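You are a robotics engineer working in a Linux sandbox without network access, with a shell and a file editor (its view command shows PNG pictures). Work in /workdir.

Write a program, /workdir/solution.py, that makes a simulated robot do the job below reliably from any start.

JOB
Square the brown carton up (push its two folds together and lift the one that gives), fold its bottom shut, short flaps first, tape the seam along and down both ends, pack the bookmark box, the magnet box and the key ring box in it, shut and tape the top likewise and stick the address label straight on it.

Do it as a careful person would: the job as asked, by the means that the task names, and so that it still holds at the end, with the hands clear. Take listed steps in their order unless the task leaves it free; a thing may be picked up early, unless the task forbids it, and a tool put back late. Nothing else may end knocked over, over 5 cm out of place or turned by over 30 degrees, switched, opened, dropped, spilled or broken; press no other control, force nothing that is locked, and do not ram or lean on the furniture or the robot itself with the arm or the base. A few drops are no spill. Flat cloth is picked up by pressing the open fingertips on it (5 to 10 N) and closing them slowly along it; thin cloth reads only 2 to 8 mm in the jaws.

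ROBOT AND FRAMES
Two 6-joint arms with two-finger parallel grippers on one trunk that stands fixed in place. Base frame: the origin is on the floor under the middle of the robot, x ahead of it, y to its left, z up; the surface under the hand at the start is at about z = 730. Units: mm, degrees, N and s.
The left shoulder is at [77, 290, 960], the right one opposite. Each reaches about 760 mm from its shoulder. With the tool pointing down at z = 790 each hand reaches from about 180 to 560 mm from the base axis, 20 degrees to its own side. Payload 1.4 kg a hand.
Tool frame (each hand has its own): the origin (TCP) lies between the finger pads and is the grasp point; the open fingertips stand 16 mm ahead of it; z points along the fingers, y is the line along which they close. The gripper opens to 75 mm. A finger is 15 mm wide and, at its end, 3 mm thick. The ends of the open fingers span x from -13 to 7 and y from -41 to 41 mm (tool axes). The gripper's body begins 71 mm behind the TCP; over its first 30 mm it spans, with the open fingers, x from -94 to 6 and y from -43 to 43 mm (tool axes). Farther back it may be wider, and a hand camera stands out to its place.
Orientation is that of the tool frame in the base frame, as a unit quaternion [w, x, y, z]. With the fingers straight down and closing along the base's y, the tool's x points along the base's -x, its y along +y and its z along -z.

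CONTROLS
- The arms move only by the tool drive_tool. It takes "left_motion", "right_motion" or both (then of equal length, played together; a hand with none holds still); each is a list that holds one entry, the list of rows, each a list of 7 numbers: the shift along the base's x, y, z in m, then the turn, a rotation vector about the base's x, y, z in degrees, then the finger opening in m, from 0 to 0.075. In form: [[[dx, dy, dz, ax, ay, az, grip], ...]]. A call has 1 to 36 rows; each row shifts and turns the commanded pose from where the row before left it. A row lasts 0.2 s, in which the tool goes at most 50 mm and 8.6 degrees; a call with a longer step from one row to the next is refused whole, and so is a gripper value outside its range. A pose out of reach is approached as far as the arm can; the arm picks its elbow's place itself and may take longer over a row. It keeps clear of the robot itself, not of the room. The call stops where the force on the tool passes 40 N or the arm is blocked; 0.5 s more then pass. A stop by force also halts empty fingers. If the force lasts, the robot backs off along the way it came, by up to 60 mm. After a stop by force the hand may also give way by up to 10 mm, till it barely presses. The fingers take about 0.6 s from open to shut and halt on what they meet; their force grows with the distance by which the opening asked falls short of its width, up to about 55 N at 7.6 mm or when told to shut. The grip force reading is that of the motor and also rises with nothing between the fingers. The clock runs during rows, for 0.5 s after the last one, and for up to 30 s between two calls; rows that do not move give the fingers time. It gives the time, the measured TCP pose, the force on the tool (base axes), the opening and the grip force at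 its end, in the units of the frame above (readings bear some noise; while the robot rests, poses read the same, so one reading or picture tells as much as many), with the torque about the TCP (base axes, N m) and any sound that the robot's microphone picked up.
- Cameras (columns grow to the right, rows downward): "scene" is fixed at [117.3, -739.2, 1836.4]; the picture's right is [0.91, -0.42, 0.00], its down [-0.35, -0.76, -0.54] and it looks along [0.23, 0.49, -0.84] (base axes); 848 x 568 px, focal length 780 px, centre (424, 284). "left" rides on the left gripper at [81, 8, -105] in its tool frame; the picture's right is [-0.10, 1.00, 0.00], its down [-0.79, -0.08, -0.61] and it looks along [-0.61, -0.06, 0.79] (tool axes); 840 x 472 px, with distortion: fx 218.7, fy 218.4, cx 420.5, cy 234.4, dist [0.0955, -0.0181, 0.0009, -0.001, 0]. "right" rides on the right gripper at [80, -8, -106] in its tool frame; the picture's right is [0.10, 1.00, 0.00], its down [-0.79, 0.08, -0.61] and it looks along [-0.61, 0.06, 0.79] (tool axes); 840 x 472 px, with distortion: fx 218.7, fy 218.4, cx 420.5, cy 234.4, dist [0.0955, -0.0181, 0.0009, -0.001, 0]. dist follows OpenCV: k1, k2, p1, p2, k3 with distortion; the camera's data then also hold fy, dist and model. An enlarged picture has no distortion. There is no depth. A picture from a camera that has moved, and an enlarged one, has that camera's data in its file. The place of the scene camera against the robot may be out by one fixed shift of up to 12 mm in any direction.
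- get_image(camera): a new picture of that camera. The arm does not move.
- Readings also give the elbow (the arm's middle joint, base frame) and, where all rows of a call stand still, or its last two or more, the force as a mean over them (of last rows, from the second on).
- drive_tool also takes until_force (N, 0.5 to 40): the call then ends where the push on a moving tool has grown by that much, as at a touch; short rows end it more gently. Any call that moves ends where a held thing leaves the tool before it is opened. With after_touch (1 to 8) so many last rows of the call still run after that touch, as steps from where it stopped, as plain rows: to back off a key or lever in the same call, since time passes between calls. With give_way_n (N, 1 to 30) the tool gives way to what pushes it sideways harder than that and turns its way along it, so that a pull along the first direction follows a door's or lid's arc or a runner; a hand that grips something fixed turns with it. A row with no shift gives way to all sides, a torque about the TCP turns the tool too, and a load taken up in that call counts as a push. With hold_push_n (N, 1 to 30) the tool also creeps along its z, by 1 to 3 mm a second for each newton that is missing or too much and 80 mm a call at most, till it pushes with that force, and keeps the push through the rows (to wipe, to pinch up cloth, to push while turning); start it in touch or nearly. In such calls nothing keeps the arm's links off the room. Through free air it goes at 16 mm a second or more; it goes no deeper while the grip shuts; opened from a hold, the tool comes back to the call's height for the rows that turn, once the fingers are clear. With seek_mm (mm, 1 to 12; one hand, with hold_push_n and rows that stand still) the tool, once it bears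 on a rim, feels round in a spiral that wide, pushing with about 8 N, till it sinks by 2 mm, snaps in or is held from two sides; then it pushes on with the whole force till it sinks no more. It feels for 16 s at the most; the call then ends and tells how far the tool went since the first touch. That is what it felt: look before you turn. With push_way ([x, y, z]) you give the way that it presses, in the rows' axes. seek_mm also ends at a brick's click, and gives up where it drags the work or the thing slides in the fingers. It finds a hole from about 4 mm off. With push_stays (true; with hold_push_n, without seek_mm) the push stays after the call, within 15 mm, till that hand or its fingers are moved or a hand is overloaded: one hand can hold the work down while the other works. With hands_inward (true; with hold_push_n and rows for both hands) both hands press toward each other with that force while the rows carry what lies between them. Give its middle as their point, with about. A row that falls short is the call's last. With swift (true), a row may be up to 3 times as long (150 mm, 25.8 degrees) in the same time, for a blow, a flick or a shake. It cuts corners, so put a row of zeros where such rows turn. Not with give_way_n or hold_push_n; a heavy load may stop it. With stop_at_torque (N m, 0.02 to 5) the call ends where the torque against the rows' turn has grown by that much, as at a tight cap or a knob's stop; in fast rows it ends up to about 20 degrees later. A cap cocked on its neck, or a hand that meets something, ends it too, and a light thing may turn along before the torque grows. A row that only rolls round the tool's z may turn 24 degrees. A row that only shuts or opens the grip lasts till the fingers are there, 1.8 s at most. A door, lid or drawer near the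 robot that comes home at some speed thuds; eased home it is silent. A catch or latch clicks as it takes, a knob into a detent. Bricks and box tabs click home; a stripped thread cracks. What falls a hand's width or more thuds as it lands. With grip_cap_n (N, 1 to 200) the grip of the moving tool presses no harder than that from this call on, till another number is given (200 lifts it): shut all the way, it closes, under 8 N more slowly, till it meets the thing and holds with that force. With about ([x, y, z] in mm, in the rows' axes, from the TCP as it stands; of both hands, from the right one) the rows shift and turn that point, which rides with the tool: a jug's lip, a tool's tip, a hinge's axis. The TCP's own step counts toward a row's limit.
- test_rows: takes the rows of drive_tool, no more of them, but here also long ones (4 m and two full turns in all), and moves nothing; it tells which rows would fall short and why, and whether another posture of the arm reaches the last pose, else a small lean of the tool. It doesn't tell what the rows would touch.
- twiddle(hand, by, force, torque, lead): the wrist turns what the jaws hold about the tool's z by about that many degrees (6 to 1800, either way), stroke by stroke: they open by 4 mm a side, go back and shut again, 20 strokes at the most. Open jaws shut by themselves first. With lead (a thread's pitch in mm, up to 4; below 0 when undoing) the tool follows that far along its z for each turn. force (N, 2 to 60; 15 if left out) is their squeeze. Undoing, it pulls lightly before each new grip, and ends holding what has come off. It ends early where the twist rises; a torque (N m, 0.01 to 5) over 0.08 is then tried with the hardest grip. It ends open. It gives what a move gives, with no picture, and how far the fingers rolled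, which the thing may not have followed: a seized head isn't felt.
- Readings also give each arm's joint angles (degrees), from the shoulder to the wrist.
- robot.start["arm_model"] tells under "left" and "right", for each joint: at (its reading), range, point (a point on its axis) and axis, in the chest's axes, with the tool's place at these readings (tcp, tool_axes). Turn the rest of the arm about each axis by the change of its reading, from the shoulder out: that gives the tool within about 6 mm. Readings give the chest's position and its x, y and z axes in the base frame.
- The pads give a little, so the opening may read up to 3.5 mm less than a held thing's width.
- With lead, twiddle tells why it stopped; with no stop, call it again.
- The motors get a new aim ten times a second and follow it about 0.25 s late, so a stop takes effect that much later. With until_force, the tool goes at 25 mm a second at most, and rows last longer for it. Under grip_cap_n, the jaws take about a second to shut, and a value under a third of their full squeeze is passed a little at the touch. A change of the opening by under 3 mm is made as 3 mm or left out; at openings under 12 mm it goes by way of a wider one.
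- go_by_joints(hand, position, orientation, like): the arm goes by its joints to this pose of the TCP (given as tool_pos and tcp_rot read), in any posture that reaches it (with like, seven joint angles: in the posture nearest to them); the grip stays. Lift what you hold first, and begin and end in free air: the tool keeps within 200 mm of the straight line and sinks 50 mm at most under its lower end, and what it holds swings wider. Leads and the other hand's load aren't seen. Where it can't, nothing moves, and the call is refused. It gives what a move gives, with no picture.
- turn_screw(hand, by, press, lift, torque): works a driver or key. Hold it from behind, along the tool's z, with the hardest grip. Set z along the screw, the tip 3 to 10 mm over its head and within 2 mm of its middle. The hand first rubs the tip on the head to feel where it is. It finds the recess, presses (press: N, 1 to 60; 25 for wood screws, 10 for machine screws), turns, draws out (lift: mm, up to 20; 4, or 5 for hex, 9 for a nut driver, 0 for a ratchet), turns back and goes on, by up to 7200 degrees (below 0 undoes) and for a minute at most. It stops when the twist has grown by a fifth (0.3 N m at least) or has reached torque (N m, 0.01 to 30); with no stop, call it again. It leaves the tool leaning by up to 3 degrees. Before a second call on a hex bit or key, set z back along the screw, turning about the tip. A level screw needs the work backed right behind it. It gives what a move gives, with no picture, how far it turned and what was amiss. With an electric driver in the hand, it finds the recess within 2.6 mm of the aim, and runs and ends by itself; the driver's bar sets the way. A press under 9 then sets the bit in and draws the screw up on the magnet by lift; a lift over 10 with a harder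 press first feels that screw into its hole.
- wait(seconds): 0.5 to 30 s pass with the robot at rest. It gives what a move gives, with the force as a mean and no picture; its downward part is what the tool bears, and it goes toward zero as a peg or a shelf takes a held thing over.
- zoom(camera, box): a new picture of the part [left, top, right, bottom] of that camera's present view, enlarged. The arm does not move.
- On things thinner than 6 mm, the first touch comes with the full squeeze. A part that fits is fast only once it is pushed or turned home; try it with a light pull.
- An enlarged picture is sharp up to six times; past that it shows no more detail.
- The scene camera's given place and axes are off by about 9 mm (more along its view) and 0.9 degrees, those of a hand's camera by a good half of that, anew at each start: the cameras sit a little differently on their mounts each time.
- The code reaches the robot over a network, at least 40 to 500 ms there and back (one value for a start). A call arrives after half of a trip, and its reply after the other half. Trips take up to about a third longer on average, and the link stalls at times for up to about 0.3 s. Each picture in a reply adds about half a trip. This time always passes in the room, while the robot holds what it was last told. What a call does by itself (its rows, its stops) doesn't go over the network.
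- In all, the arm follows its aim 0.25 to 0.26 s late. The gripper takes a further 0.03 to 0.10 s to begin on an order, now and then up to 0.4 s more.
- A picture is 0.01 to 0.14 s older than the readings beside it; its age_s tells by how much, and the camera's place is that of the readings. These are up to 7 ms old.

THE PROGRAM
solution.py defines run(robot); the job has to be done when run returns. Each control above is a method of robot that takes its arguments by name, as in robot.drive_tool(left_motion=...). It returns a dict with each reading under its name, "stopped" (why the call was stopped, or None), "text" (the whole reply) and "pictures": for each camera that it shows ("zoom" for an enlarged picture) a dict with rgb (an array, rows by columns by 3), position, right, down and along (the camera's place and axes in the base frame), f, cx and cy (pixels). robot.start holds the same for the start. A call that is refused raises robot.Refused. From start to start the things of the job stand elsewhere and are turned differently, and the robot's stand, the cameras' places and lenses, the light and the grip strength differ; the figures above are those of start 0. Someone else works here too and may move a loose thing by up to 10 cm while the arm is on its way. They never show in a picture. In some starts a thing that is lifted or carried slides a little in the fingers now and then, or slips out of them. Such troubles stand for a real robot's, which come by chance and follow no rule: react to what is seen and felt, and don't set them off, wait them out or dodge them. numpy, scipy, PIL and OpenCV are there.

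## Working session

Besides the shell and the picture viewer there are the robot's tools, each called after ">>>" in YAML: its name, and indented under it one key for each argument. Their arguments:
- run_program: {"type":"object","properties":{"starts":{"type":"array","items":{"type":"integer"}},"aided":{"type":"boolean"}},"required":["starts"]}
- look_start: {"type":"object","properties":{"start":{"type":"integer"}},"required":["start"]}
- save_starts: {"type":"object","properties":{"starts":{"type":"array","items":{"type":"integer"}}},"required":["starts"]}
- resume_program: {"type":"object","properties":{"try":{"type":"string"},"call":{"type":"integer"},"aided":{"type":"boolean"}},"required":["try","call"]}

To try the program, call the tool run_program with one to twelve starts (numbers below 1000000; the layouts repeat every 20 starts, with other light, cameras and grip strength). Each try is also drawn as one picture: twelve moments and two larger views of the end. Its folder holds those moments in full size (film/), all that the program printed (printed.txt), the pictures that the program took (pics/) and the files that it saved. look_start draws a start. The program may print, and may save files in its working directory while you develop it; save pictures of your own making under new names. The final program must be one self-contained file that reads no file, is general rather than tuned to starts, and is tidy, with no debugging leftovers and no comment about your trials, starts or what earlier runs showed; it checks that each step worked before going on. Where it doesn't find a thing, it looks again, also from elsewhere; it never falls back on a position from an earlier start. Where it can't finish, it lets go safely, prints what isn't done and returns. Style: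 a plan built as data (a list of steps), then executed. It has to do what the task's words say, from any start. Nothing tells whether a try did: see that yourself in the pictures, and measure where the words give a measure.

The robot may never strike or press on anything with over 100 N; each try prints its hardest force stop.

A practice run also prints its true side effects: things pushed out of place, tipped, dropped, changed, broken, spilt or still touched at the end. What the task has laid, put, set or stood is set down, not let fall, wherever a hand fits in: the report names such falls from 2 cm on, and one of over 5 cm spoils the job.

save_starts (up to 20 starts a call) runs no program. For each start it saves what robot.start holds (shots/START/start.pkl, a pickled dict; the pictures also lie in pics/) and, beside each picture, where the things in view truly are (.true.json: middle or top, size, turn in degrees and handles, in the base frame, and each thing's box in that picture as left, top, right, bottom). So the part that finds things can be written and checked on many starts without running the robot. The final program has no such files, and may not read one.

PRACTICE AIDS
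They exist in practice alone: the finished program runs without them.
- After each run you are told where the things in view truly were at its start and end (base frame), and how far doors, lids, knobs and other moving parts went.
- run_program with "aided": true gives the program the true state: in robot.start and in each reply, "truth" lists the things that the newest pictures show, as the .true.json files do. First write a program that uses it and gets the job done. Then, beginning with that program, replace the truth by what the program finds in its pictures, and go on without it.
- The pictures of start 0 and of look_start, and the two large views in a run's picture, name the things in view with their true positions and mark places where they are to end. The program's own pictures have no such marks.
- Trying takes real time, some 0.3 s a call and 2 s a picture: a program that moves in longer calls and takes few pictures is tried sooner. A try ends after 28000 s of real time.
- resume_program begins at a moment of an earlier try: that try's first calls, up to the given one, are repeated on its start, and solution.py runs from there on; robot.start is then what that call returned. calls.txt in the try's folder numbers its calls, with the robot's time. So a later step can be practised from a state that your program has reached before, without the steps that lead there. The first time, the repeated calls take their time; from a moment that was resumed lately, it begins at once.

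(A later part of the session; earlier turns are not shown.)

View /workdir/w/a.png

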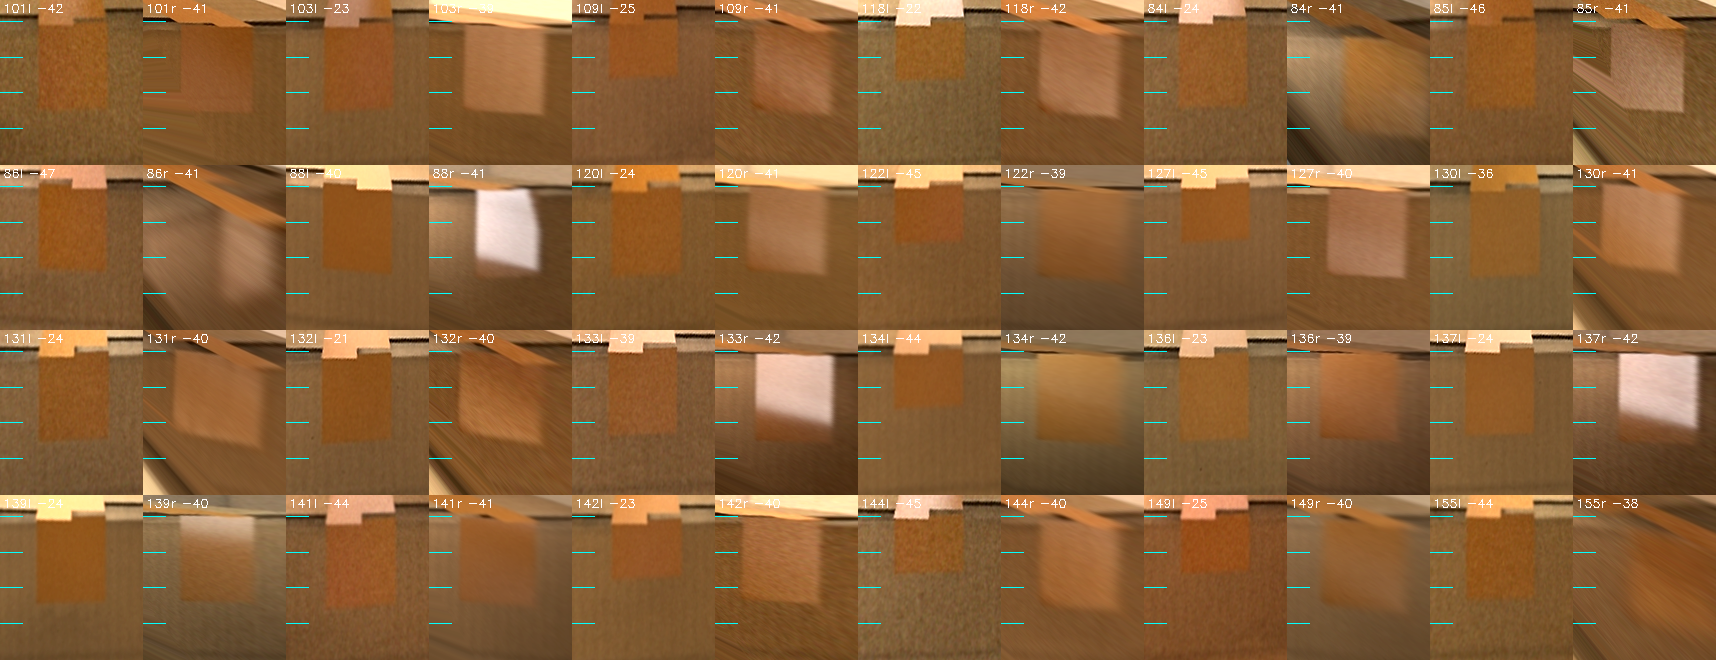

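```bash
cd /workdir/dev; python3 - <<'E'
import glob,re,os
short={'109','118','122','127','134','142','144','149'}
for d in sorted(glob.glob('/workdir/runs/10[345]_*'),key=lambda d:d.split('start')[1] in short):
    L=open(d+'/log.txt').read(); T=L[L.index('== 8 '):L.index('== 8 done')]
    R=re.findall(r'roll:\d+/m R(\[[^\]]*\]) F(\[[^\]]*\])',T)
    print(d.split('start')[1],'S' if d.split('start')[1] in short else ' ',*[f'{eval(a)[1]},{eval(a)[2]}|{eval(f)[2]}' for a,f in R[-15:-6]])
E
sed -n '/^class Gun/,/^class /p' ../fin/d_things.py | head -60; grep -n "^GUN_" ../fin/*.py
```

```text
139   135,0|-4 130,-10|-3 116,-9|-3 115,-24|-3 105,-37|-3 141,-47|-3 160,-42|-4 175,-41|-6 191,-38|-4
120   131,2|-4 131,-9|-2 116,-10|-4 115,-24|-4 105,-38|-2 137,-46|-6 158,-43|-6 174,-41|-5 191,-41|-5
141   130,-1|-4 129,-9|-3 122,-12|-3 111,-18|-4 105,-35|-4 133,-44|-4 152,-42|-4 174,-42|-5 189,-40|-3
86   135,0|-3 131,-8|-4 122,-10|-4 113,-24|-4 105,-38|-4 133,-47|-5 155,-41|-5 174,-41|-5 191,-39|-4
133   134,3|-3 132,-9|-3 120,-14|-4 119,-24|-2 113,-39|-3 139,-42|-5 156,-41|-6 175,-40|-6 190,-41|-5
85   131,4|-3 133,-11|-4 117,-10|-4 115,-24|-3 108,-37|-3 133,-46|-4 154,-41|-4 173,-40|-5 192,-39|-3
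137   132,3|-4 130,-10|-4 121,-12|-4 120,-24|-2 105,-36|-2 137,-46|-4 156,-42|-5 176,-40|-4 192,-39|-4
131   136,3|-3 134,-10|-4 120,-11|-3 118,-24|-3 107,-38|-4 135,-45|-3 155,-41|-5 176,-40|-6 190,-40|-4
103   134,4|-4 134,-12|-3 121,-10|-4 121,-23|-4 106,-35|-3 135,-46|-3 155,-42|-5 174,-40|-5 190,-39|-4
155   136,2|-3 136,-11|-4 117,-12|-5 116,-24|-2 101,-36|-3 134,-44|-4 154,-41|-5 175,-41|-5 189,-38|-5
132   135,3|-4 132,-10|-4 117,-11|-4 114,-21|-3 108,-39|-3 139,-46|-5 158,-42|-4 175,-41|-5 192,-39|-5
101   132,-1|-4 132,-12|-4 114,-10|-6 113,-21|-2 111,-36|-4 132,-42|-4 152,-42|-5 172,-40|-4 187,-41|-4
136   132,2|-4 131,-9|-4 122,-11|-4 121,-23|-3 105,-37|-3 136,-46|-3 158,-42|-5 174,-41|-4 191,-40|-4
130   132,2|-4 130,-9|-3 124,-10|-3 123,-23|-3 112,-36|-3 140,-47|-4 159,-42|-4 175,-42|-5 189,-41|-5
88   135,2|-2 133,-11|-4 121,-13|-3 120,-25|-3 112,-40|-3 138,-42|-4 156,-41|-5 175,-40|-5 190,-37|-4
84   134,3|-3 134,-9|-4 120,-12|-3 120,-24|-4 105,-37|-4 135,-44|-4 156,-41|-5 175,-41|-4 191,-41|-5
127 S 135,4|-3 135,-10|-3 115,-14|-6 114,-24|-4 103,-35|-3 133,-45|-2 154,-43|-6 174,-40|-5 191,-40|-5
109 S 134,2|-4 133,-10|-4 121,-13|-4 120,-25|-3 104,-32|-4 135,-44|-4 155,-42|-4 175,-40|-5 191,-40|-5
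118 S 131,2|-3 131,-9|-4 114,-11|-4 113,-22|-2 97,-33|-3 136,-44|-5 155,-42|-5 176,-40|-5 190,-40|-3
142 S 134,2|-4 132,-12|-3 119,-12|-4 118,-23|-2 105,-36|-2 137,-44|-5 158,-42|-5 176,-40|-5 190,-40|-4
144 S 135,2|-3 134,-11|-3 118,-13|-4 118,-24|-3 100,-34|-3 132,-45|-4 154,-42|-5 174,-41|-4 191,-38|-4
134 S 134,2|-4 135,-9|-3 118,-13|-4 116,-23|-3 100,-35|-5 134,-44|-4 153,-43|-5 175,-40|-6 192,-40|-4
149 S 133,2|-4 133,-10|-3 121,-13|-3 120,-25|-2 103,-34|-3 136,-45|-4 156,-41|-7 176,-39|-4 191,-41|-4
122 S 138,4|-2 138,-12|-3 118,-15|-4 117,-24|-3 97,-31|-3 131,-45|-5 151,-41|-5 175,-39|-5 190,-41|-6
class Gun(Thing):
    """The tape gun as it lies on its side, with x toward its nose."""
    over: int = 0  # how far it is turned about its length from the side on which it can be taken for taping
    spacing, weight, balance = 9, 4.6, (20, -10, 0)

    @property
    def yaw(self):
        return heading(self.rotation[:, 0])

    @cached_property
    def bulk(self):
        return np.column_stack([GUN_BALLS[:, :3] @ self.rotation.T + self.centre, GUN_BALLS[:, 3]])

    def parts(self):
        roll = [block(GUN_HUB, rz(turn), (52, 22, 29)) for turn in (0, 45, 90, 135)]
        return roll + [block((-88.5, -17, 0), np.eye(3), (64.5, 11, 19)), block((118, -36, 0), rz(-35), (44, 16, 29)),
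                       spanning((-36, -34, -29), (0, 24, -27))]

    def screens(self):
        roll = [Block(part.centre, part.rotation, part.half - (3, 0, 6)) for part in self.blocks()[:4]]
        return self.blocks()[4:5] + roll * (self.over == ON_RIM)

    def edges(self):
        face = circle(*GUN_HUB[:2], 37, 25) + circle(*GUN_HUB[:2], 53, 24) + circle(*GUN_ROLLER[:2], 11.5, 25, 6)
        back = [(a, b) for a, b in circle(*GUN_HUB[:2], 37, -25) + circle(*GUN_HUB[:2], 53, -24) if a[1] + b[1] > 60]
        if self.over == FACE_DOWN:
            return back + loop(*(vec(x, y, -27) for x, y in GUN_PLATE)) + cuboid(-94, -17, 58, 10, -10, 24)
        if self.rotation[2, 0] < -0.7:  # nose down, the roller is seen from the front as well
            face += circle(*GUN_ROLLER[:2], 11.5, -25, 6) + [(GUN_ROLLER + (12, -2, -24), GUN_ROLLER + (12, -2, 24))]
        return face + back * (self.over == ON_RIM) + cuboid(-88.5, -17, 64, 10, -17, 17)


def resting_gun(spot, yaw, over=0):
    pitch, height = (20.4, 48) if over == ON_RIM else (0, 29)
    return Gun(at_height(spot, TABLE_Z + height), rz(yaw) @ ry(-pitch) @ rx(over), over)


LABEL_HALF = (57, 38)
FACE_UP, ON_RIM, FACE_DOWN = 0, -90, 180
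GUN_HUB, GUN_ROLLER = vec(41, 9.5, 0), vec(142, -51, 0)
GUN_PLATE = ((-36, 24), (70, 27), (151, -43), (143, -52), (96, -41), (-36, -34))  # on the side that usually lies below
GUN_BALLS = np.array([[*(GUN_HUB + 27 * rz(turn)[:, 0] + z * UP), 28] for turn in range(0, 360, 60) for z in (-6, 6)]
                     + [[x, y, z, 15] for x, y in ((142, -51), (125, -32), (105, -20)) for z in (-15, 15)]
                     + [[x, -17, 0, 18] for x in range(-135, -10, 25)])

FLAP = 80
FLAT_SHEAR = 3.0
SIDES = ("far", "left", "near", "right")


@dataclass(frozen=True)
class Carton(Thing):
../fin/d_things.py:233:GUN_HUB, GUN_ROLLER = vec(41, 9.5, 0), vec(142, -51, 0)
../fin/d_things.py:234:GUN_PLATE = ((-36, 24), (70, 27), (151, -43), (143, -52), (96, -41), (-36, -34))  # on the side that usually lies below
../fin/d_things.py:235:GUN_BALLS = np.array([[*(GUN_HUB + 27 * rz(turn)[:, 0] + z * UP), 28] for turn in range(0, 360, 60) for z in (-6, 6)]
../fin/g_clear.py:6:GUN_EDGE = -520  # the tape gun waits to the right of this y
../fin/g_clear.py:244:GUN_GRASPS = [GunGrasp(*values, lean) for lean in (0, 22, -22, FLAT_LEAN, -FLAT_LEAN)
../fin/j_tape.py:5:GUN_UPRIGHT = rz(-90) @ np.array([[0, 1, 0], [0, 0, -1], [-1, 0, 0]])
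../fin/j_tape.py:6:GUN_IN_HAND = Gun(vec(0, 0, 0), np.eye(3)).seen_from(gun_aim(Gun(vec(0, 0, 0), np.eye(3)), WORKING_GRASP))
```

```bash
cd /workdir/dev; cat > tm.py <<'E'
import glob,re,os,sys,numpy as np
short=set(os.environ.get('SHORT','').split())
for d in sorted(sum((glob.glob(f'/workdir/runs/{a}*') for a in sys.argv[1:]),[])),key=lambda d:(d.split('start')[1] in short,d)):
    L=open(d+'/log.txt').read(); o=[]
    for k in (8,19):
        if f'== {k+1} done' not in L: continue
        i=L.index(f'== {k} '); T=L[i:L.index(f'== {k+1} done')]
        a=re.findall(r'see carton p\d+ \S+ (\[.*?\]) y(\S+) err(\[.*?\])',L[:i])[-1]; b=re.findall(r'see carton p\d+ \S+ (\[.*?\]) y(\S+) err(\[.*?\])',T)[-1]
        m=(np.array(eval(b[0]))-eval(b[2]))-(np.array(eval(a[0]))-eval(a[2])); y=np.radians(float(a[1]))
        R=np.array([eval(x) for x in re.findall(r'roll:\d+/m R(\[[^\]]*\])',T)])
        o.append(f'moved {m[0]*np.cos(y)+m[1]*np.sin(y):3.0f},{-m[0]*np.sin(y)+m[1]*np.cos(y):3.0f} y{float(b[1])-float(a[1]):2.0f} '+' '.join(f'{p[1]},{p[2]}' for p in R[-13:-9]))
    print(d.split('start')[1].rjust(3),'S' if d.split('start')[1] in short else ' ',' || '.join(o))
E
SHORT='109 118 122 127 134 142 144 149' python3 tm.py 103_ 104_ 105_; grep -n -i -E "left end|tail|pitch" *.md ../*.md 2>/dev/null | head; sed -n '/^class Arm/,/^class Rig/p' ../fin/b_rig.py
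```

```text
class Arm:
    """One arm: its model, what it was last told, and what it holds."""

    def __init__(self, hand, start):
        picture = start["pictures"][hand]
        self.hand, self.reading = hand, start
        tcp, rotation = self.sent = self.read_pose()
        facing = axes(np.array(picture["along"]), np.array(picture["right"]))
        self.model = ArmModel(hand, rotation.T @ (picture["position"] - tcp), rotation.T @ facing)
        self.trim = np.zeros(6)
        self.cargo = None  # what it holds, in the tool frame
        self.aim = Aim(tcp, rotation, 75.0)
        self.aim = self.here()

    def read(self, name):
        return self.reading[f"{self.hand}_{name}"]

    def read_pose(self):
        w, x, y, z = self.read("tcp_rot")
        return vec(*self.read("tool_pos")), Rotation.from_quat([x, y, z, w]).as_matrix()

    def read_joints(self):
        return vec(*self.read("joint angles"))[[0, 1, 3, 4, 5, 6]]

    def loaded_joints(self):
        """The joints as read, less what the links bend under the load and the push."""
        q = self.read_joints()
        return q - self.model.flex * self.torques(q, self.aim)

    def joints(self):
        q = self.loaded_joints()
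        return q + self.model.error(q)

    def pose(self, q=None):
        return self.model.links(self.joints() if q is None else q)[3:]

    def here(self):
        """The aim that asks for nothing but the present pose."""
        return Aim(*self.pose(), self.aim.grip, at=self.aim.at)

    def gap(self):
        return float(np.clip(self.read("finger_gap"), 0, 75))

    def bulk(self, q=None, grip=None):
        links = self.model.links(self.joints() if q is None else q)
        return balls(self.hand, links, self.gap() if grip is None else grip, self.cargo)

    def room(self, q, grip, own, solids, give=0.0):
        """The distance of the arm's bulk from the solids, and from the robot's body as the robot reckons it from the command."""
        least = (gaps(own[:-5, :3], solids) - own[:-5, 3]).min()
        if not np.any(give) and (gaps(own[:-5, :3], OWN_BODY) - own[:-5, 3]).min() > 50:
            return least
        read = balls(self.hand, chain(self.hand, q - self.model.error(q) + give), grip)[:-5]
        return min(least, (gaps(read[:, :3], OWN_BODY) - read[:, 3]).min() - 2)

    def solve(self, aim):
        """True joint angles for an aim, and how many degrees they stay off the limits; 3 mm of reach count as one."""
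        q, spare = self.model.inverse(aim.tcp, aim.rotation)
        if q is None:
            return None, spare / 3
        q_read = q - self.model.offsets
        return q, min((q_read - LIMITS[:, 0]).min(), (LIMITS[:, 1] - q_read).min(), spare / 3)

    def freedom(self, aim):
        """Above zero where neither the joints' limits nor the robot's own body keep the hand from an aim."""
        q, margin = self.solve(aim)
        return margin if q is None else min(margin, self.room(q, aim.grip, self.bulk(q, aim.grip), OWN_BODY) - 4)

    def torques(self, q, aim):
        """What the joints have to bear for the load and the push."""
        links = self.model.links(q)
        torque = joint_torques(links, aim.point, aim.push)
        if self.cargo is not None:
            torque += joint_torques(links, self.cargo.carried(aim).at(*self.cargo.balance), self.cargo.weight * UP)
        return torque

    def give(self, q, aim):
        """How far joints and links give under the load and the push."""
        return self.torques(q, aim) * (np.degrees(1 / STIFFNESS) + self.model.flex)

    def command(self, aim):
        """The pose to ask for, so that the hand truly gets to the aim."""
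        q, margin = self.solve(aim)
        if margin < -4:
            raise Trouble(f"the {self.hand} hand can't reach {aim.tcp.round()}")
        return forward(self.hand, q - self.model.error(q) + self.trim + self.give(q, aim))

    def correct(self, share, blocked=NO_PUSH):
        """Trims the command by a share of what the hand is off, except along a blocked direction."""
        aim = self.aim.moved(blocked * np.dot(self.here().point - self.aim.point, blocked))
        wanted = self.solve(aim)[0]
        if wanted is not None:
            self.trim = self.trim + share * (wanted - self.joints())


class Rig:  File "/workdir/dev/tm.py", line 3
    for d in sorted(sum((glob.glob(f'/workdir/runs/{a}*') for a in sys.argv[1:]),[])),key=lambda d:(d.split('start')[1] in short,d)):
                                                                                                                                   ^
SyntaxError: unmatched ')'
```

```bash
cd /workdir/dev; sed -i "s/for a in sys.argv\[1:\]),\[\])),key/for a in sys.argv[1:]),[]),key/" tm.py; SHORT='109 118 122 127 134 142 144 149' python3 tm.py 103_ 104_ 105_
```

```text
101   moved   1,-14 y 2 114,-10 113,-21 111,-36 132,-42
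103   moved  -4,-23 y 5 121,-10 121,-23 106,-35 135,-46 || moved   0, -1 y 1 122,-11 122,-24 120,-42 142,-44
 84   moved  -3,-25 y 2 120,-12 120,-24 105,-37 135,-44 || moved   1, -1 y 1 123,-12 122,-25 121,-41 143,-43
 85   moved  -1,-22 y 3 117,-10 115,-24 108,-37 133,-46 || moved  -0, -9 y 2 122,-14 122,-24 112,-37 139,-41
 86   moved  -1,-21 y 6 122,-10 113,-24 105,-38 133,-47 || moved  -1,-14 y 4 126,-12 125,-25 112,-34 138,-42
 88   moved  -4,-18 y 2 121,-13 120,-25 112,-40 138,-42 || moved  -0, -7 y 0 123,-14 122,-25 122,-41 141,-40
120   moved  -4,-18 y 3 116,-10 115,-24 105,-38 137,-46 || moved   0,  0 y 1 122,-11 121,-25 121,-43 140,-42
130   moved  -4,-15 y 3 124,-10 123,-23 112,-36 140,-47 || moved  -0, -6 y 1 124,-15 122,-25 122,-41 140,-40
131   moved  -6,-24 y 4 120,-11 118,-24 107,-38 135,-45 || moved   1, -1 y-1 123,-12 123,-25 122,-42 141,-42
132   moved  -2,-17 y 3 117,-11 114,-21 108,-39 139,-46 || moved  -0, -1 y 0 126,-12 125,-26 125,-40 141,-43
133   moved  -1,-16 y 3 120,-14 119,-24 113,-39 139,-42 || moved  -2,-14 y 5 129,-14 128,-27 115,-38 136,-40
136   moved  -2,-22 y 4 122,-11 121,-23 105,-37 136,-46 || moved   0,  0 y 0 124,-14 123,-26 123,-43 140,-42
137   moved  -3,-18 y 4 121,-12 120,-24 105,-36 137,-46 || moved  -1, -1 y 2 125,-14 125,-26 124,-42 145,-41
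139   moved  -4,-18 y 4 116,-9 115,-24 105,-37 141,-47 || moved  -2,-17 y 5 124,-14 123,-26 111,-38 135,-38
141   moved   0,-21 y 6 122,-12 111,-18 105,-35 133,-44 || moved   5,-23 y 4 125,-12 124,-23 102,-29 132,-42
155   moved  -4,-31 y 5 117,-12 116,-24 101,-36 134,-44 || moved   0,  0 y-1 123,-14 123,-26 123,-43 143,-40
109 S moved  -3,-26 y 4 121,-13 120,-25 104,-32 135,-44 || moved   0,  0 y 1 123,-13 122,-27 121,-41 143,-42
118 S moved  -2,-31 y 6 114,-11 113,-22 97,-33 136,-44 || moved   1, -2 y 0 123,-15 124,-26 122,-43 142,-40
122 S moved  -3,-40 y 8 118,-15 117,-24 97,-31 131,-45 || moved  -1,-18 y 3 128,-15 129,-27 112,-38 137,-42
127 S moved  -2,-29 y 5 115,-14 114,-24 103,-35 133,-45 || moved   0,  0 y 0 125,-14 124,-26 124,-44 146,-39
134 S moved  -3,-32 y 6 118,-13 116,-23 100,-35 134,-44 || moved  -3,-26 y 4 124,-16 123,-28 110,-36 132,-39
142 S moved  -1,-24 y 5 119,-12 118,-23 105,-36 137,-44 || moved  -0, -3 y 0 125,-15 125,-27 124,-41 142,-38
144 S moved  -5,-32 y 6 118,-13 118,-24 100,-34 132,-45 || moved  -0,  1 y 2 122,-11 122,-26 121,-42 140,-43
149 S moved  -3,-29 y 6 121,-13 120,-25 103,-34 136,-45 || moved  -1,-18 y 3 127,-15 126,-26 111,-35 137,-43
```

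```bash
cd /workdir/dev; cat > tn.py <<'E'
from off import *
for d in sorted(glob.glob('/workdir/runs/10[345]_*')):
    r=os.path.basename(d); o=[]
    for k in (8,19):
        if not glob.glob(f'{d}/state{k:02d}*'): continue
        job=obj(r,f'state{k:02d}'); c=job.carton; al,m=best_anchor(job,GUN_IN_HAND,c); a=anchor(c,al); ra=roller_aim(GUN_IN_HAND,c,DOWN_THE_END[6]); e=[]
        for s in (0,.5):
            la=a.pushing(a.push-s*ra.push); B=[]
            for h,x in ((LEFT,la),(RIGHT,ra)):
                arm=job.rig[h]; q=arm.solve(x)[0]; qc=q-arm.model.error(q)+arm.give(q,x); B.append(balls(h,chain(h,qc),x.grip))
                if h==LEFT: lim=min((qc-LIMITS[:,0]).min(),(LIMITS[:,1]-qc).min()); p,R=forward(h,qc)
            e.append(f'{min(apart(*B),apart(*B[::-1])):4.0f} lim{lim:3.0f}'); e.append((p+R@TIP)@c.rotation)
        o.append(f'{al:3d} m{m:3.0f} {e[0]} -> {e[2]} d{(e[3]-e[1]).round()}')
    print(r[9:].rjust(3),' || '.join(o))
E
python3 tn.py | cut -c7-; grep -n "ARMS_APART =" ../fin/*.py
```

```text
101  60 m  9   66 lim 45 ->   66 lim 45 d[-6. 11. -5.]
103  20 m 21   83 lim 58 ->   82 lim 57 d[-5. 13. -6.] || -15 m 20   90 lim 59 ->   89 lim 58 d[-5. 14. -7.]
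109  20 m 19   78 lim 56 ->   77 lim 55 d[-5. 13. -6.] || -15 m 20   89 lim 58 ->   88 lim 57 d[-5. 14. -7.]
118  20 m 14   92 lim 54 ->   92 lim 53 d[-5. 13. -6.] || -15 m 19  105 lim 55 ->  104 lim 54 d[-6. 14. -6.]
 84 -15 m 19   82 lim 60 ->   82 lim 59 d[-5. 13. -7.] || -15 m 18   81 lim 60 ->   80 lim 59 d[-5. 14. -8.]
 85  20 m 12   82 lim 53 ->   82 lim 53 d[-5. 12. -6.] || -15 m 14   90 lim 55 ->   90 lim 54 d[-5. 13. -7.]
 86  20 m 19   86 lim 57 ->   86 lim 57 d[-5. 13. -6.] || -15 m 12   90 lim 56 ->   89 lim 55 d[-5. 13. -7.]
 88  20 m 22   90 lim 57 ->   89 lim 56 d[-5. 13. -6.] || -15 m 17  102 lim 59 ->  101 lim 58 d[-5. 14. -7.]
120 -15 m 20   82 lim 58 ->   81 lim 57 d[-5. 13. -7.] || -15 m 27   86 lim 60 ->   85 lim 59 d[-5. 14. -9.]
122  20 m 23   79 lim 57 ->   78 lim 57 d[-5. 13. -7.] || -15 m 23   92 lim 60 ->   91 lim 59 d[-5. 14. -8.]
127 -15 m 14  101 lim 59 ->  100 lim 58 d[-5. 13. -6.] || -15 m 22   98 lim 57 ->   97 lim 57 d[-5. 14. -7.]
130  20 m 21   78 lim 60 ->   73 lim 59 d[-5. 13. -7.] || -15 m 22   86 lim 59 ->   84 lim 58 d[-5. 14. -7.]
131  20 m 25   73 lim 61 ->   71 lim 60 d[-5. 13. -7.] || -15 m 21   84 lim 63 ->   83 lim 63 d[-5. 14. -8.]
132  20 m 23   89 lim 56 ->   85 lim 55 d[-5. 13. -6.] || -15 m 23   97 lim 56 ->   95 lim 55 d[-5. 14. -7.]
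133  20 m 20   88 lim 56 ->   88 lim 55 d[-5. 13. -6.] || -15 m 22   99 lim 58 ->   98 lim 57 d[-5. 14. -7.]
134  20 m 21  103 lim 53 ->  103 lim 52 d[-5. 13. -5.] || -15 m 21  116 lim 53 ->  115 lim 53 d[-5. 14. -5.]
136  20 m 20   92 lim 52 ->   92 lim 52 d[-5. 13. -5.] || -15 m 22  103 lim 54 ->  102 lim 54 d[-5. 14. -6.]
137 -15 m 19   81 lim 58 ->   80 lim 58 d[-5. 13. -7.] || -15 m 25   85 lim 62 ->   84 lim 61 d[-5. 14. -9.]
139  20 m 22   93 lim 56 ->   92 lim 55 d[-5. 13. -5.] || -15 m 21  103 lim 55 ->  102 lim 55 d[-5. 14. -6.]
141  60 m -2   47 lim 43 ->   47 lim 44 d[-5. 10. -4.] ||  20 m 10   82 lim 49 ->   82 lim 49 d[-5. 12. -6.]
142  20 m 23   79 lim 57 ->   78 lim 56 d[-5. 13. -7.] || -15 m 22   94 lim 63 ->   93 lim 62 d[-5. 15. -8.]
144 -15 m 16   81 lim 59 ->   80 lim 58 d[-5. 13. -7.] || -15 m 22   79 lim 60 ->   78 lim 59 d[-5. 14. -8.]
149  20 m 20   80 lim 57 ->   79 lim 56 d[-5. 13. -6.] || -15 m 20   89 lim 57 ->   88 lim 56 d[-5. 13. -7.]
155  20 m 22   95 lim 57 ->   94 lim 56 d[-5. 13. -5.] || -15 m 20  108 lim 56 ->  107 lim 55 d[-5. 14. -6.]
../fin/b_rig.py:12:ARMS_APART = 20  # what the robot itself wants between its arms, beyond their bulk
```

```bash
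cd /workdir/dev; cat > to.py <<'E'
from off import *
import re
for d in sorted(glob.glob('/workdir/runs/10[345]_*')):
    r=os.path.basename(d); o=[]; L=open(d+'/log.txt').read()
    for k in (8,19):
        if f'== {k} done' not in L: continue
        T=L[L.index(f'== {k} '):L.index(f'== {k} done')]; R=np.array([eval(x) for x in re.findall(r'roll:\d+/m R(\[[^\]]*\])',T)])
        job=obj(r,f'state{k:02d}'); c=job.carton; e=[]
        for h in (-42,-46):
            e.append(min(job.rig.ease([{RIGHT:roller_aim(GUN_IN_HAND,c,Stop(a,h,2)),'cargo':{RIGHT:GUN_IN_HAND}}],[CARTON,GUN]) for a in (-150,-125)))
        q=job.rig[RIGHT].solve(roller_aim(GUN_IN_HAND,c,Stop(-125,-46,2)))[0]; b=balls(RIGHT,job.rig[RIGHT].model.links(q),20,GUN_IN_HAND)
        o.append(' '.join(f'{p[1]},{p[2]}' for p in R[3:6])+f' ease {e[0]:3.0f} {e[1]:3.0f} low {(b[:,2]-b[:,3]).min()-730:3.0f}')
    print(r[9:].rjust(3),' || '.join(o))
E
python3 to.py | cut -c7-
```

```text
101 -129,-40 -116,-41 -116,-27 ease  90  88 low 123
103 -129,-39 -114,-39 -114,-27 ease  68  66 low 123 || -128,-41 -121,-40 -121,-26 ease  60  58 low  44
109 -130,-40 -114,-41 -114,-27 ease  96  94 low 123 || -128,-40 -118,-39 -118,-26 ease  55  53 low  44
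118 -129,-39 -114,-42 -114,-25 ease  77  75 low 123 || -130,-40 -117,-41 -118,-27 ease  22  20 low  44
 84 -130,-40 -113,-41 -113,-26 ease  35  33 low 123 || -128,-40 -120,-40 -121,-26 ease  27  25 low  44
 85 -129,-39 -113,-41 -113,-27 ease  70  68 low 123 || -129,-40 -121,-38 -122,-27 ease  32  30 low  44
 86 -128,-41 -117,-41 -117,-26 ease  68  66 low 123 || -128,-40 -116,-43 -117,-28 ease  44  42 low  44
 88 -129,-40 -116,-41 -117,-26 ease 119 119 low 123 || -130,-40 -113,-42 -112,-28 ease 115 115 low  44
120 -129,-40 -120,-41 -121,-26 ease 125 125 low 123 || -130,-39 -119,-41 -120,-26 ease  70  68 low  44
122 -129,-39 -108,-41 -108,-27 ease 122 122 low 123 || -129,-41 -113,-40 -113,-26 ease 110 108 low  44
127 -130,-39 -113,-40 -112,-27 ease 117 117 low 123 || -129,-39 -117,-42 -118,-26 ease 110 108 low  44
130 -129,-39 -118,-40 -118,-25 ease 119 119 low 123 || -128,-40 -114,-40 -114,-23 ease 124 123 low  44
131 -128,-40 -114,-40 -113,-26 ease 127 127 low 123 || -129,-42 -121,-40 -121,-26 ease 116 116 low  44
132 -130,-40 -115,-40 -116,-26 ease 121 121 low 123 || -132,-40 -117,-41 -117,-25 ease 123 123 low  44
133 -129,-39 -114,-42 -114,-28 ease 124 124 low 123 || -128,-39 -112,-41 -113,-25 ease 121 121 low  44
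134 -130,-40 -111,-42 -111,-26 ease 119 119 low 123 || -130,-40 -109,-41 -109,-25 ease 117 117 low  44
136 -129,-38 -116,-39 -117,-27 ease 126 126 low 123 || -128,-40 -118,-41 -118,-28 ease  92  90 low  44
137 -129,-39 -118,-42 -118,-26 ease 125 125 low 123 || -130,-39 -117,-40 -117,-28 ease 115 115 low  44
139 -128,-39 -121,-39 -121,-26 ease 126 126 low 123 || -128,-41 -113,-39 -113,-27 ease 126 126 low  44
141 -131,-38 -118,-39 -118,-27 ease  99  97 low 123 || -129,-41 -116,-41 -117,-27 ease  80  78 low  44
142 -129,-40 -113,-40 -115,-26 ease 122 122 low 123 || -130,-40 -114,-40 -114,-26 ease  87  85 low  44
144 -129,-40 -114,-40 -113,-27 ease  45  43 low 123 || -130,-41 -119,-40 -120,-26 ease  25  23 low  44
149 -128,-40 -113,-39 -113,-27 ease  94  92 low 123 || -130,-40 -116,-40 -116,-25 ease  64  62 low  44
155 -131,-38 -111,-38 -110,-28 ease 126 126 low 123 || -130,-38 -118,-40 -118,-27 ease 131 131 low  44
```

```bash
cd /workdir/dev; python3 - <<'E'
from ed import sub
sub('j','''Stop(-150, -42, 2), Stop(-135, -42, 2)]''','''Stop(-150, -45, 2), Stop(-135, -45, 2)]''')
sub('j','''[Stop(-128, -42, 2, RIGHT_END), *(Stop(-125, height, 2, RIGHT_END, 7) for height in (-42, -26, -10))]''',
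'''[Stop(-128, -45, 2, RIGHT_END), *(Stop(-125, height, 2, RIGHT_END, 7) for height in (-45, -27, -10))]''')
sub('j','''                *(Stop(125, height, 50, LEFT_END, 5 - 0.09 * height) for height in (-14, -28, -44)), Stop(140, -44, 50, LEFT_END)]''',
'''                *(Stop(125, height, 50, LEFT_END, 5 - 0.085 * height) for height in (-14, -28, -40, -47)),
                Stop(140, -45, 50, LEFT_END)]''')
sub('j','''def roll(job, stops):
    """Takes the gun through the stops, at each making up for what it is off, except against the carton."""
    arm = job.rig[RIGHT]
    for stop in stops:
        job.rig.move({RIGHT: roller_aim(arm.cargo, job.carton, stop)}, speed=8, turn=4)
''','''def roll(job, stops, steady=None):
    """Takes the gun through the stops, at each making up for what it is off, except against the carton.

    If the left hand steadies the carton at the given aim, it takes up half of the push on the left end.
    """
    arm = job.rig[RIGHT]
    for stop in stops:
        step = {RIGHT: roller_aim(arm.cargo, job.carton, stop)}
        if steady is not None and stop.against == LEFT_END:
            step[LEFT] = steady.pushing(steady.push - step[RIGHT].push / 2)
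        job.rig.move(step, speed=8, turn=4)
''')
sub('j','roll(job, DOWN_THE_END)','roll(job, DOWN_THE_END, steady())')
sub('z','''return_gun),
''','''return_gun),
    Step("take the hands clear", Job.park, HANDS),
''')
E
sed -n '/def park/,/def view_from/p' ../fin/f_job.py; ./bld; A=1 timeout 560 ./D 19 25 2>&1 | tail -20 | cut -c1-100 | tr '\n' ';'
```

```text
    def park(self, *hands):
        away = {hand: PARK[hand] for hand in hands if norm(self.rig[hand].aim.tcp - PARK[hand].tcp) > 20}
        self.rig.travel(away)

    def take(self, hand, name, aim, gap):
        """Notes that the hand has shut on a thing, which lies in it as if the hand were at the aim."""
        self.loads[hand] = Load(name, self.things.pop(name), gap)
        self.rig[hand].cargo = self.loads[hand].origin.seen_from(aim)

    def leave(self, hand, place):
        """Notes that the hand's load now lies at that place, if that is of any concern."""
        name, self.rig[hand].cargo = self.loads.pop(hand).name, None
        self.things.update({name: place} if place else {})

    def sight_load(self, hand, cameras, turns=("roll", "pitch", "turn")):
        """Measures how the load lies in the hand, where it may have swung between the fingers."""
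        arm, name = self.rig[hand], self.loads[hand].name
        views, here = [View(self.rig, camera) for camera in cameras], arm.here()
        fits = {swing: refine(arm.cargo.carried(replace(here, rotation=here.rotation @ ry(swing))), views, self.screens(name),
                              ("x", "y", "z", *turns)) for swing in both_ways(3, 4)}
        fit = fits[max(fits, key=lambda swing: fits[swing].match - 0.003 * abs(swing))]
        if fit.match < GOOD_MATCH:
            raise Trouble(f"the {name} can't be made out in the hand")
        arm.cargo = fit.thing.seen_from(here)

    def view_from(self, hand, eye, target):
0 FAIL 19 TypeError('_roll() takes 2 positional arguments but 3 were given') tape:2966 lay_tape:2921;1 FAIL 19 TypeError('_roll() takes 2 positional arguments but 3 were given') tape:2966 lay_tape:2921;2 FAIL 19 TypeError('_roll() takes 2 positional arguments but 3 were given') tape:2966 lay_tape:2921;3 FAIL 19 TypeError('_roll() takes 2 positional arguments but 3 were given') tape:2966 lay_tape:2921;4 FAIL 19 TypeError('_roll() takes 2 positional arguments but 3 were given') tape:2966 lay_tape:2921;5 FAIL 19 TypeError('_roll() takes 2 positional arguments but 3 were given') tape:2966 lay_tape:2921;6 FAIL 19 TypeError('_roll() takes 2 positional arguments but 3 were given') tape:2966 lay_tape:2921;7 FAIL 19 TypeError('_roll() takes 2 positional arguments but 3 were given') tape:2966 lay_tape:2921;8 FAIL 19 TypeError('_roll() takes 2 positional arguments but 3 were given') tape:2966 lay_tape:2921;9 FAIL 19 TypeError('_roll() takes 2 positional arguments but 3 were given') tape:2966 lay_tape:2921;10 FAIL 19 TypeError('_roll() takes 2 positional arguments but 3 were given') tape:2966 lay_tape:292;11 FAIL 19 TypeError('_roll() takes 2 positional arguments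 but 3 were given') tape:2966 lay_tape:292;12 FAIL 19 TypeError('_roll() takes 2 positional arguments but 3 were given') tape:2966 lay_tape:292;13 FAIL 19 TypeError('_roll() takes 2 positional arguments but 3 were given') tape:2966 lay_tape:292;14 FAIL 19 TypeError('_roll() takes 2 positional arguments but 3 were given') tape:2966 lay_tape:292;15 FAIL 19 TypeError('_roll() takes 2 positional arguments but 3 were given') tape:2966 lay_tape:292;16 FAIL 19 TypeError('_roll() takes 2 positional arguments but 3 were given') tape:2966 lay_tape:292;17 FAIL 19 TypeError('_roll() takes 2 positional arguments but 3 were given') tape:2966 lay_tape:292;18 FAIL 19 TypeError('_roll() takes 2 positional arguments but 3 were given') tape:2966 lay_tape:292;19 FAIL 19 TypeError('_roll() takes 2 positional arguments but 3 were given') tape:2966 lay_tape:292;
```

```bash
cd /workdir/dev; grep -n -A4 "def _roll" *.py | head -20
```

```text
dry3.py:51:def _roll(job,stops):
dry3.py-52-    job.rig.heard.append("rip")
dry3.py-53-    for stop in stops: job.rig.move({RIGHT: roller_aim(job.rig[RIGHT].cargo, job.carton, stop)}, speed=8, turn=4)
dry3.py-54-mod.bare=lambda *a:0; mod.roll=_roll; mod.climb=lambda job:_roll(job,[Stop(-125,15,2,RIGHT_END,3.5)])
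dry3.py-55-_cmd=Arm.command; Arm.command=lambda a,aim:_cmd(a,aim.pushing(NO_PUSH)); _tq=Arm.loaded_joints; Arm.loaded_joints=lambda a:a.read_joints()-a.model.flex*a.torques(a.read_joints(),a.aim.pushing(NO_PUSH))
```

```bash
cd /workdir/dev; sed -i 's/^def _roll(job,stops):/def _roll(job,stops,steady=None):/' dry3.py; A=1 timeout 570 ./D 1 25 2>&1 | tail -20 | cut -c1-100 | tr '\n' ';'; ./bld
```

```text
0 ok 471c 102p 12s;1 ok 476c 106p 35s;2 ok 481c 106p 14s;3 ok 482c 104p 28s;4 ok 474c 100p 14s;5 ok 470c 102p 33s;6 ok 485c 104p 26s;7 ok 461c 98p 15s;8 ok 470c 102p 14s;9 ok 491c 108p 32s;10 ok 461c 98p 14s;11 ok 471c 102p 16s;12 ok 470c 102p 15s;13 ok 474c 100p 13s;14 ok 483c 104p 14s;15 ok 455c 100p 26s;16 ok 483c 104p 14s [1l feeder 2 lift_off];17 ok 493c 108p 14s;18 ok 500c 112p 32s;19 ok 448c 96p 14s;
```

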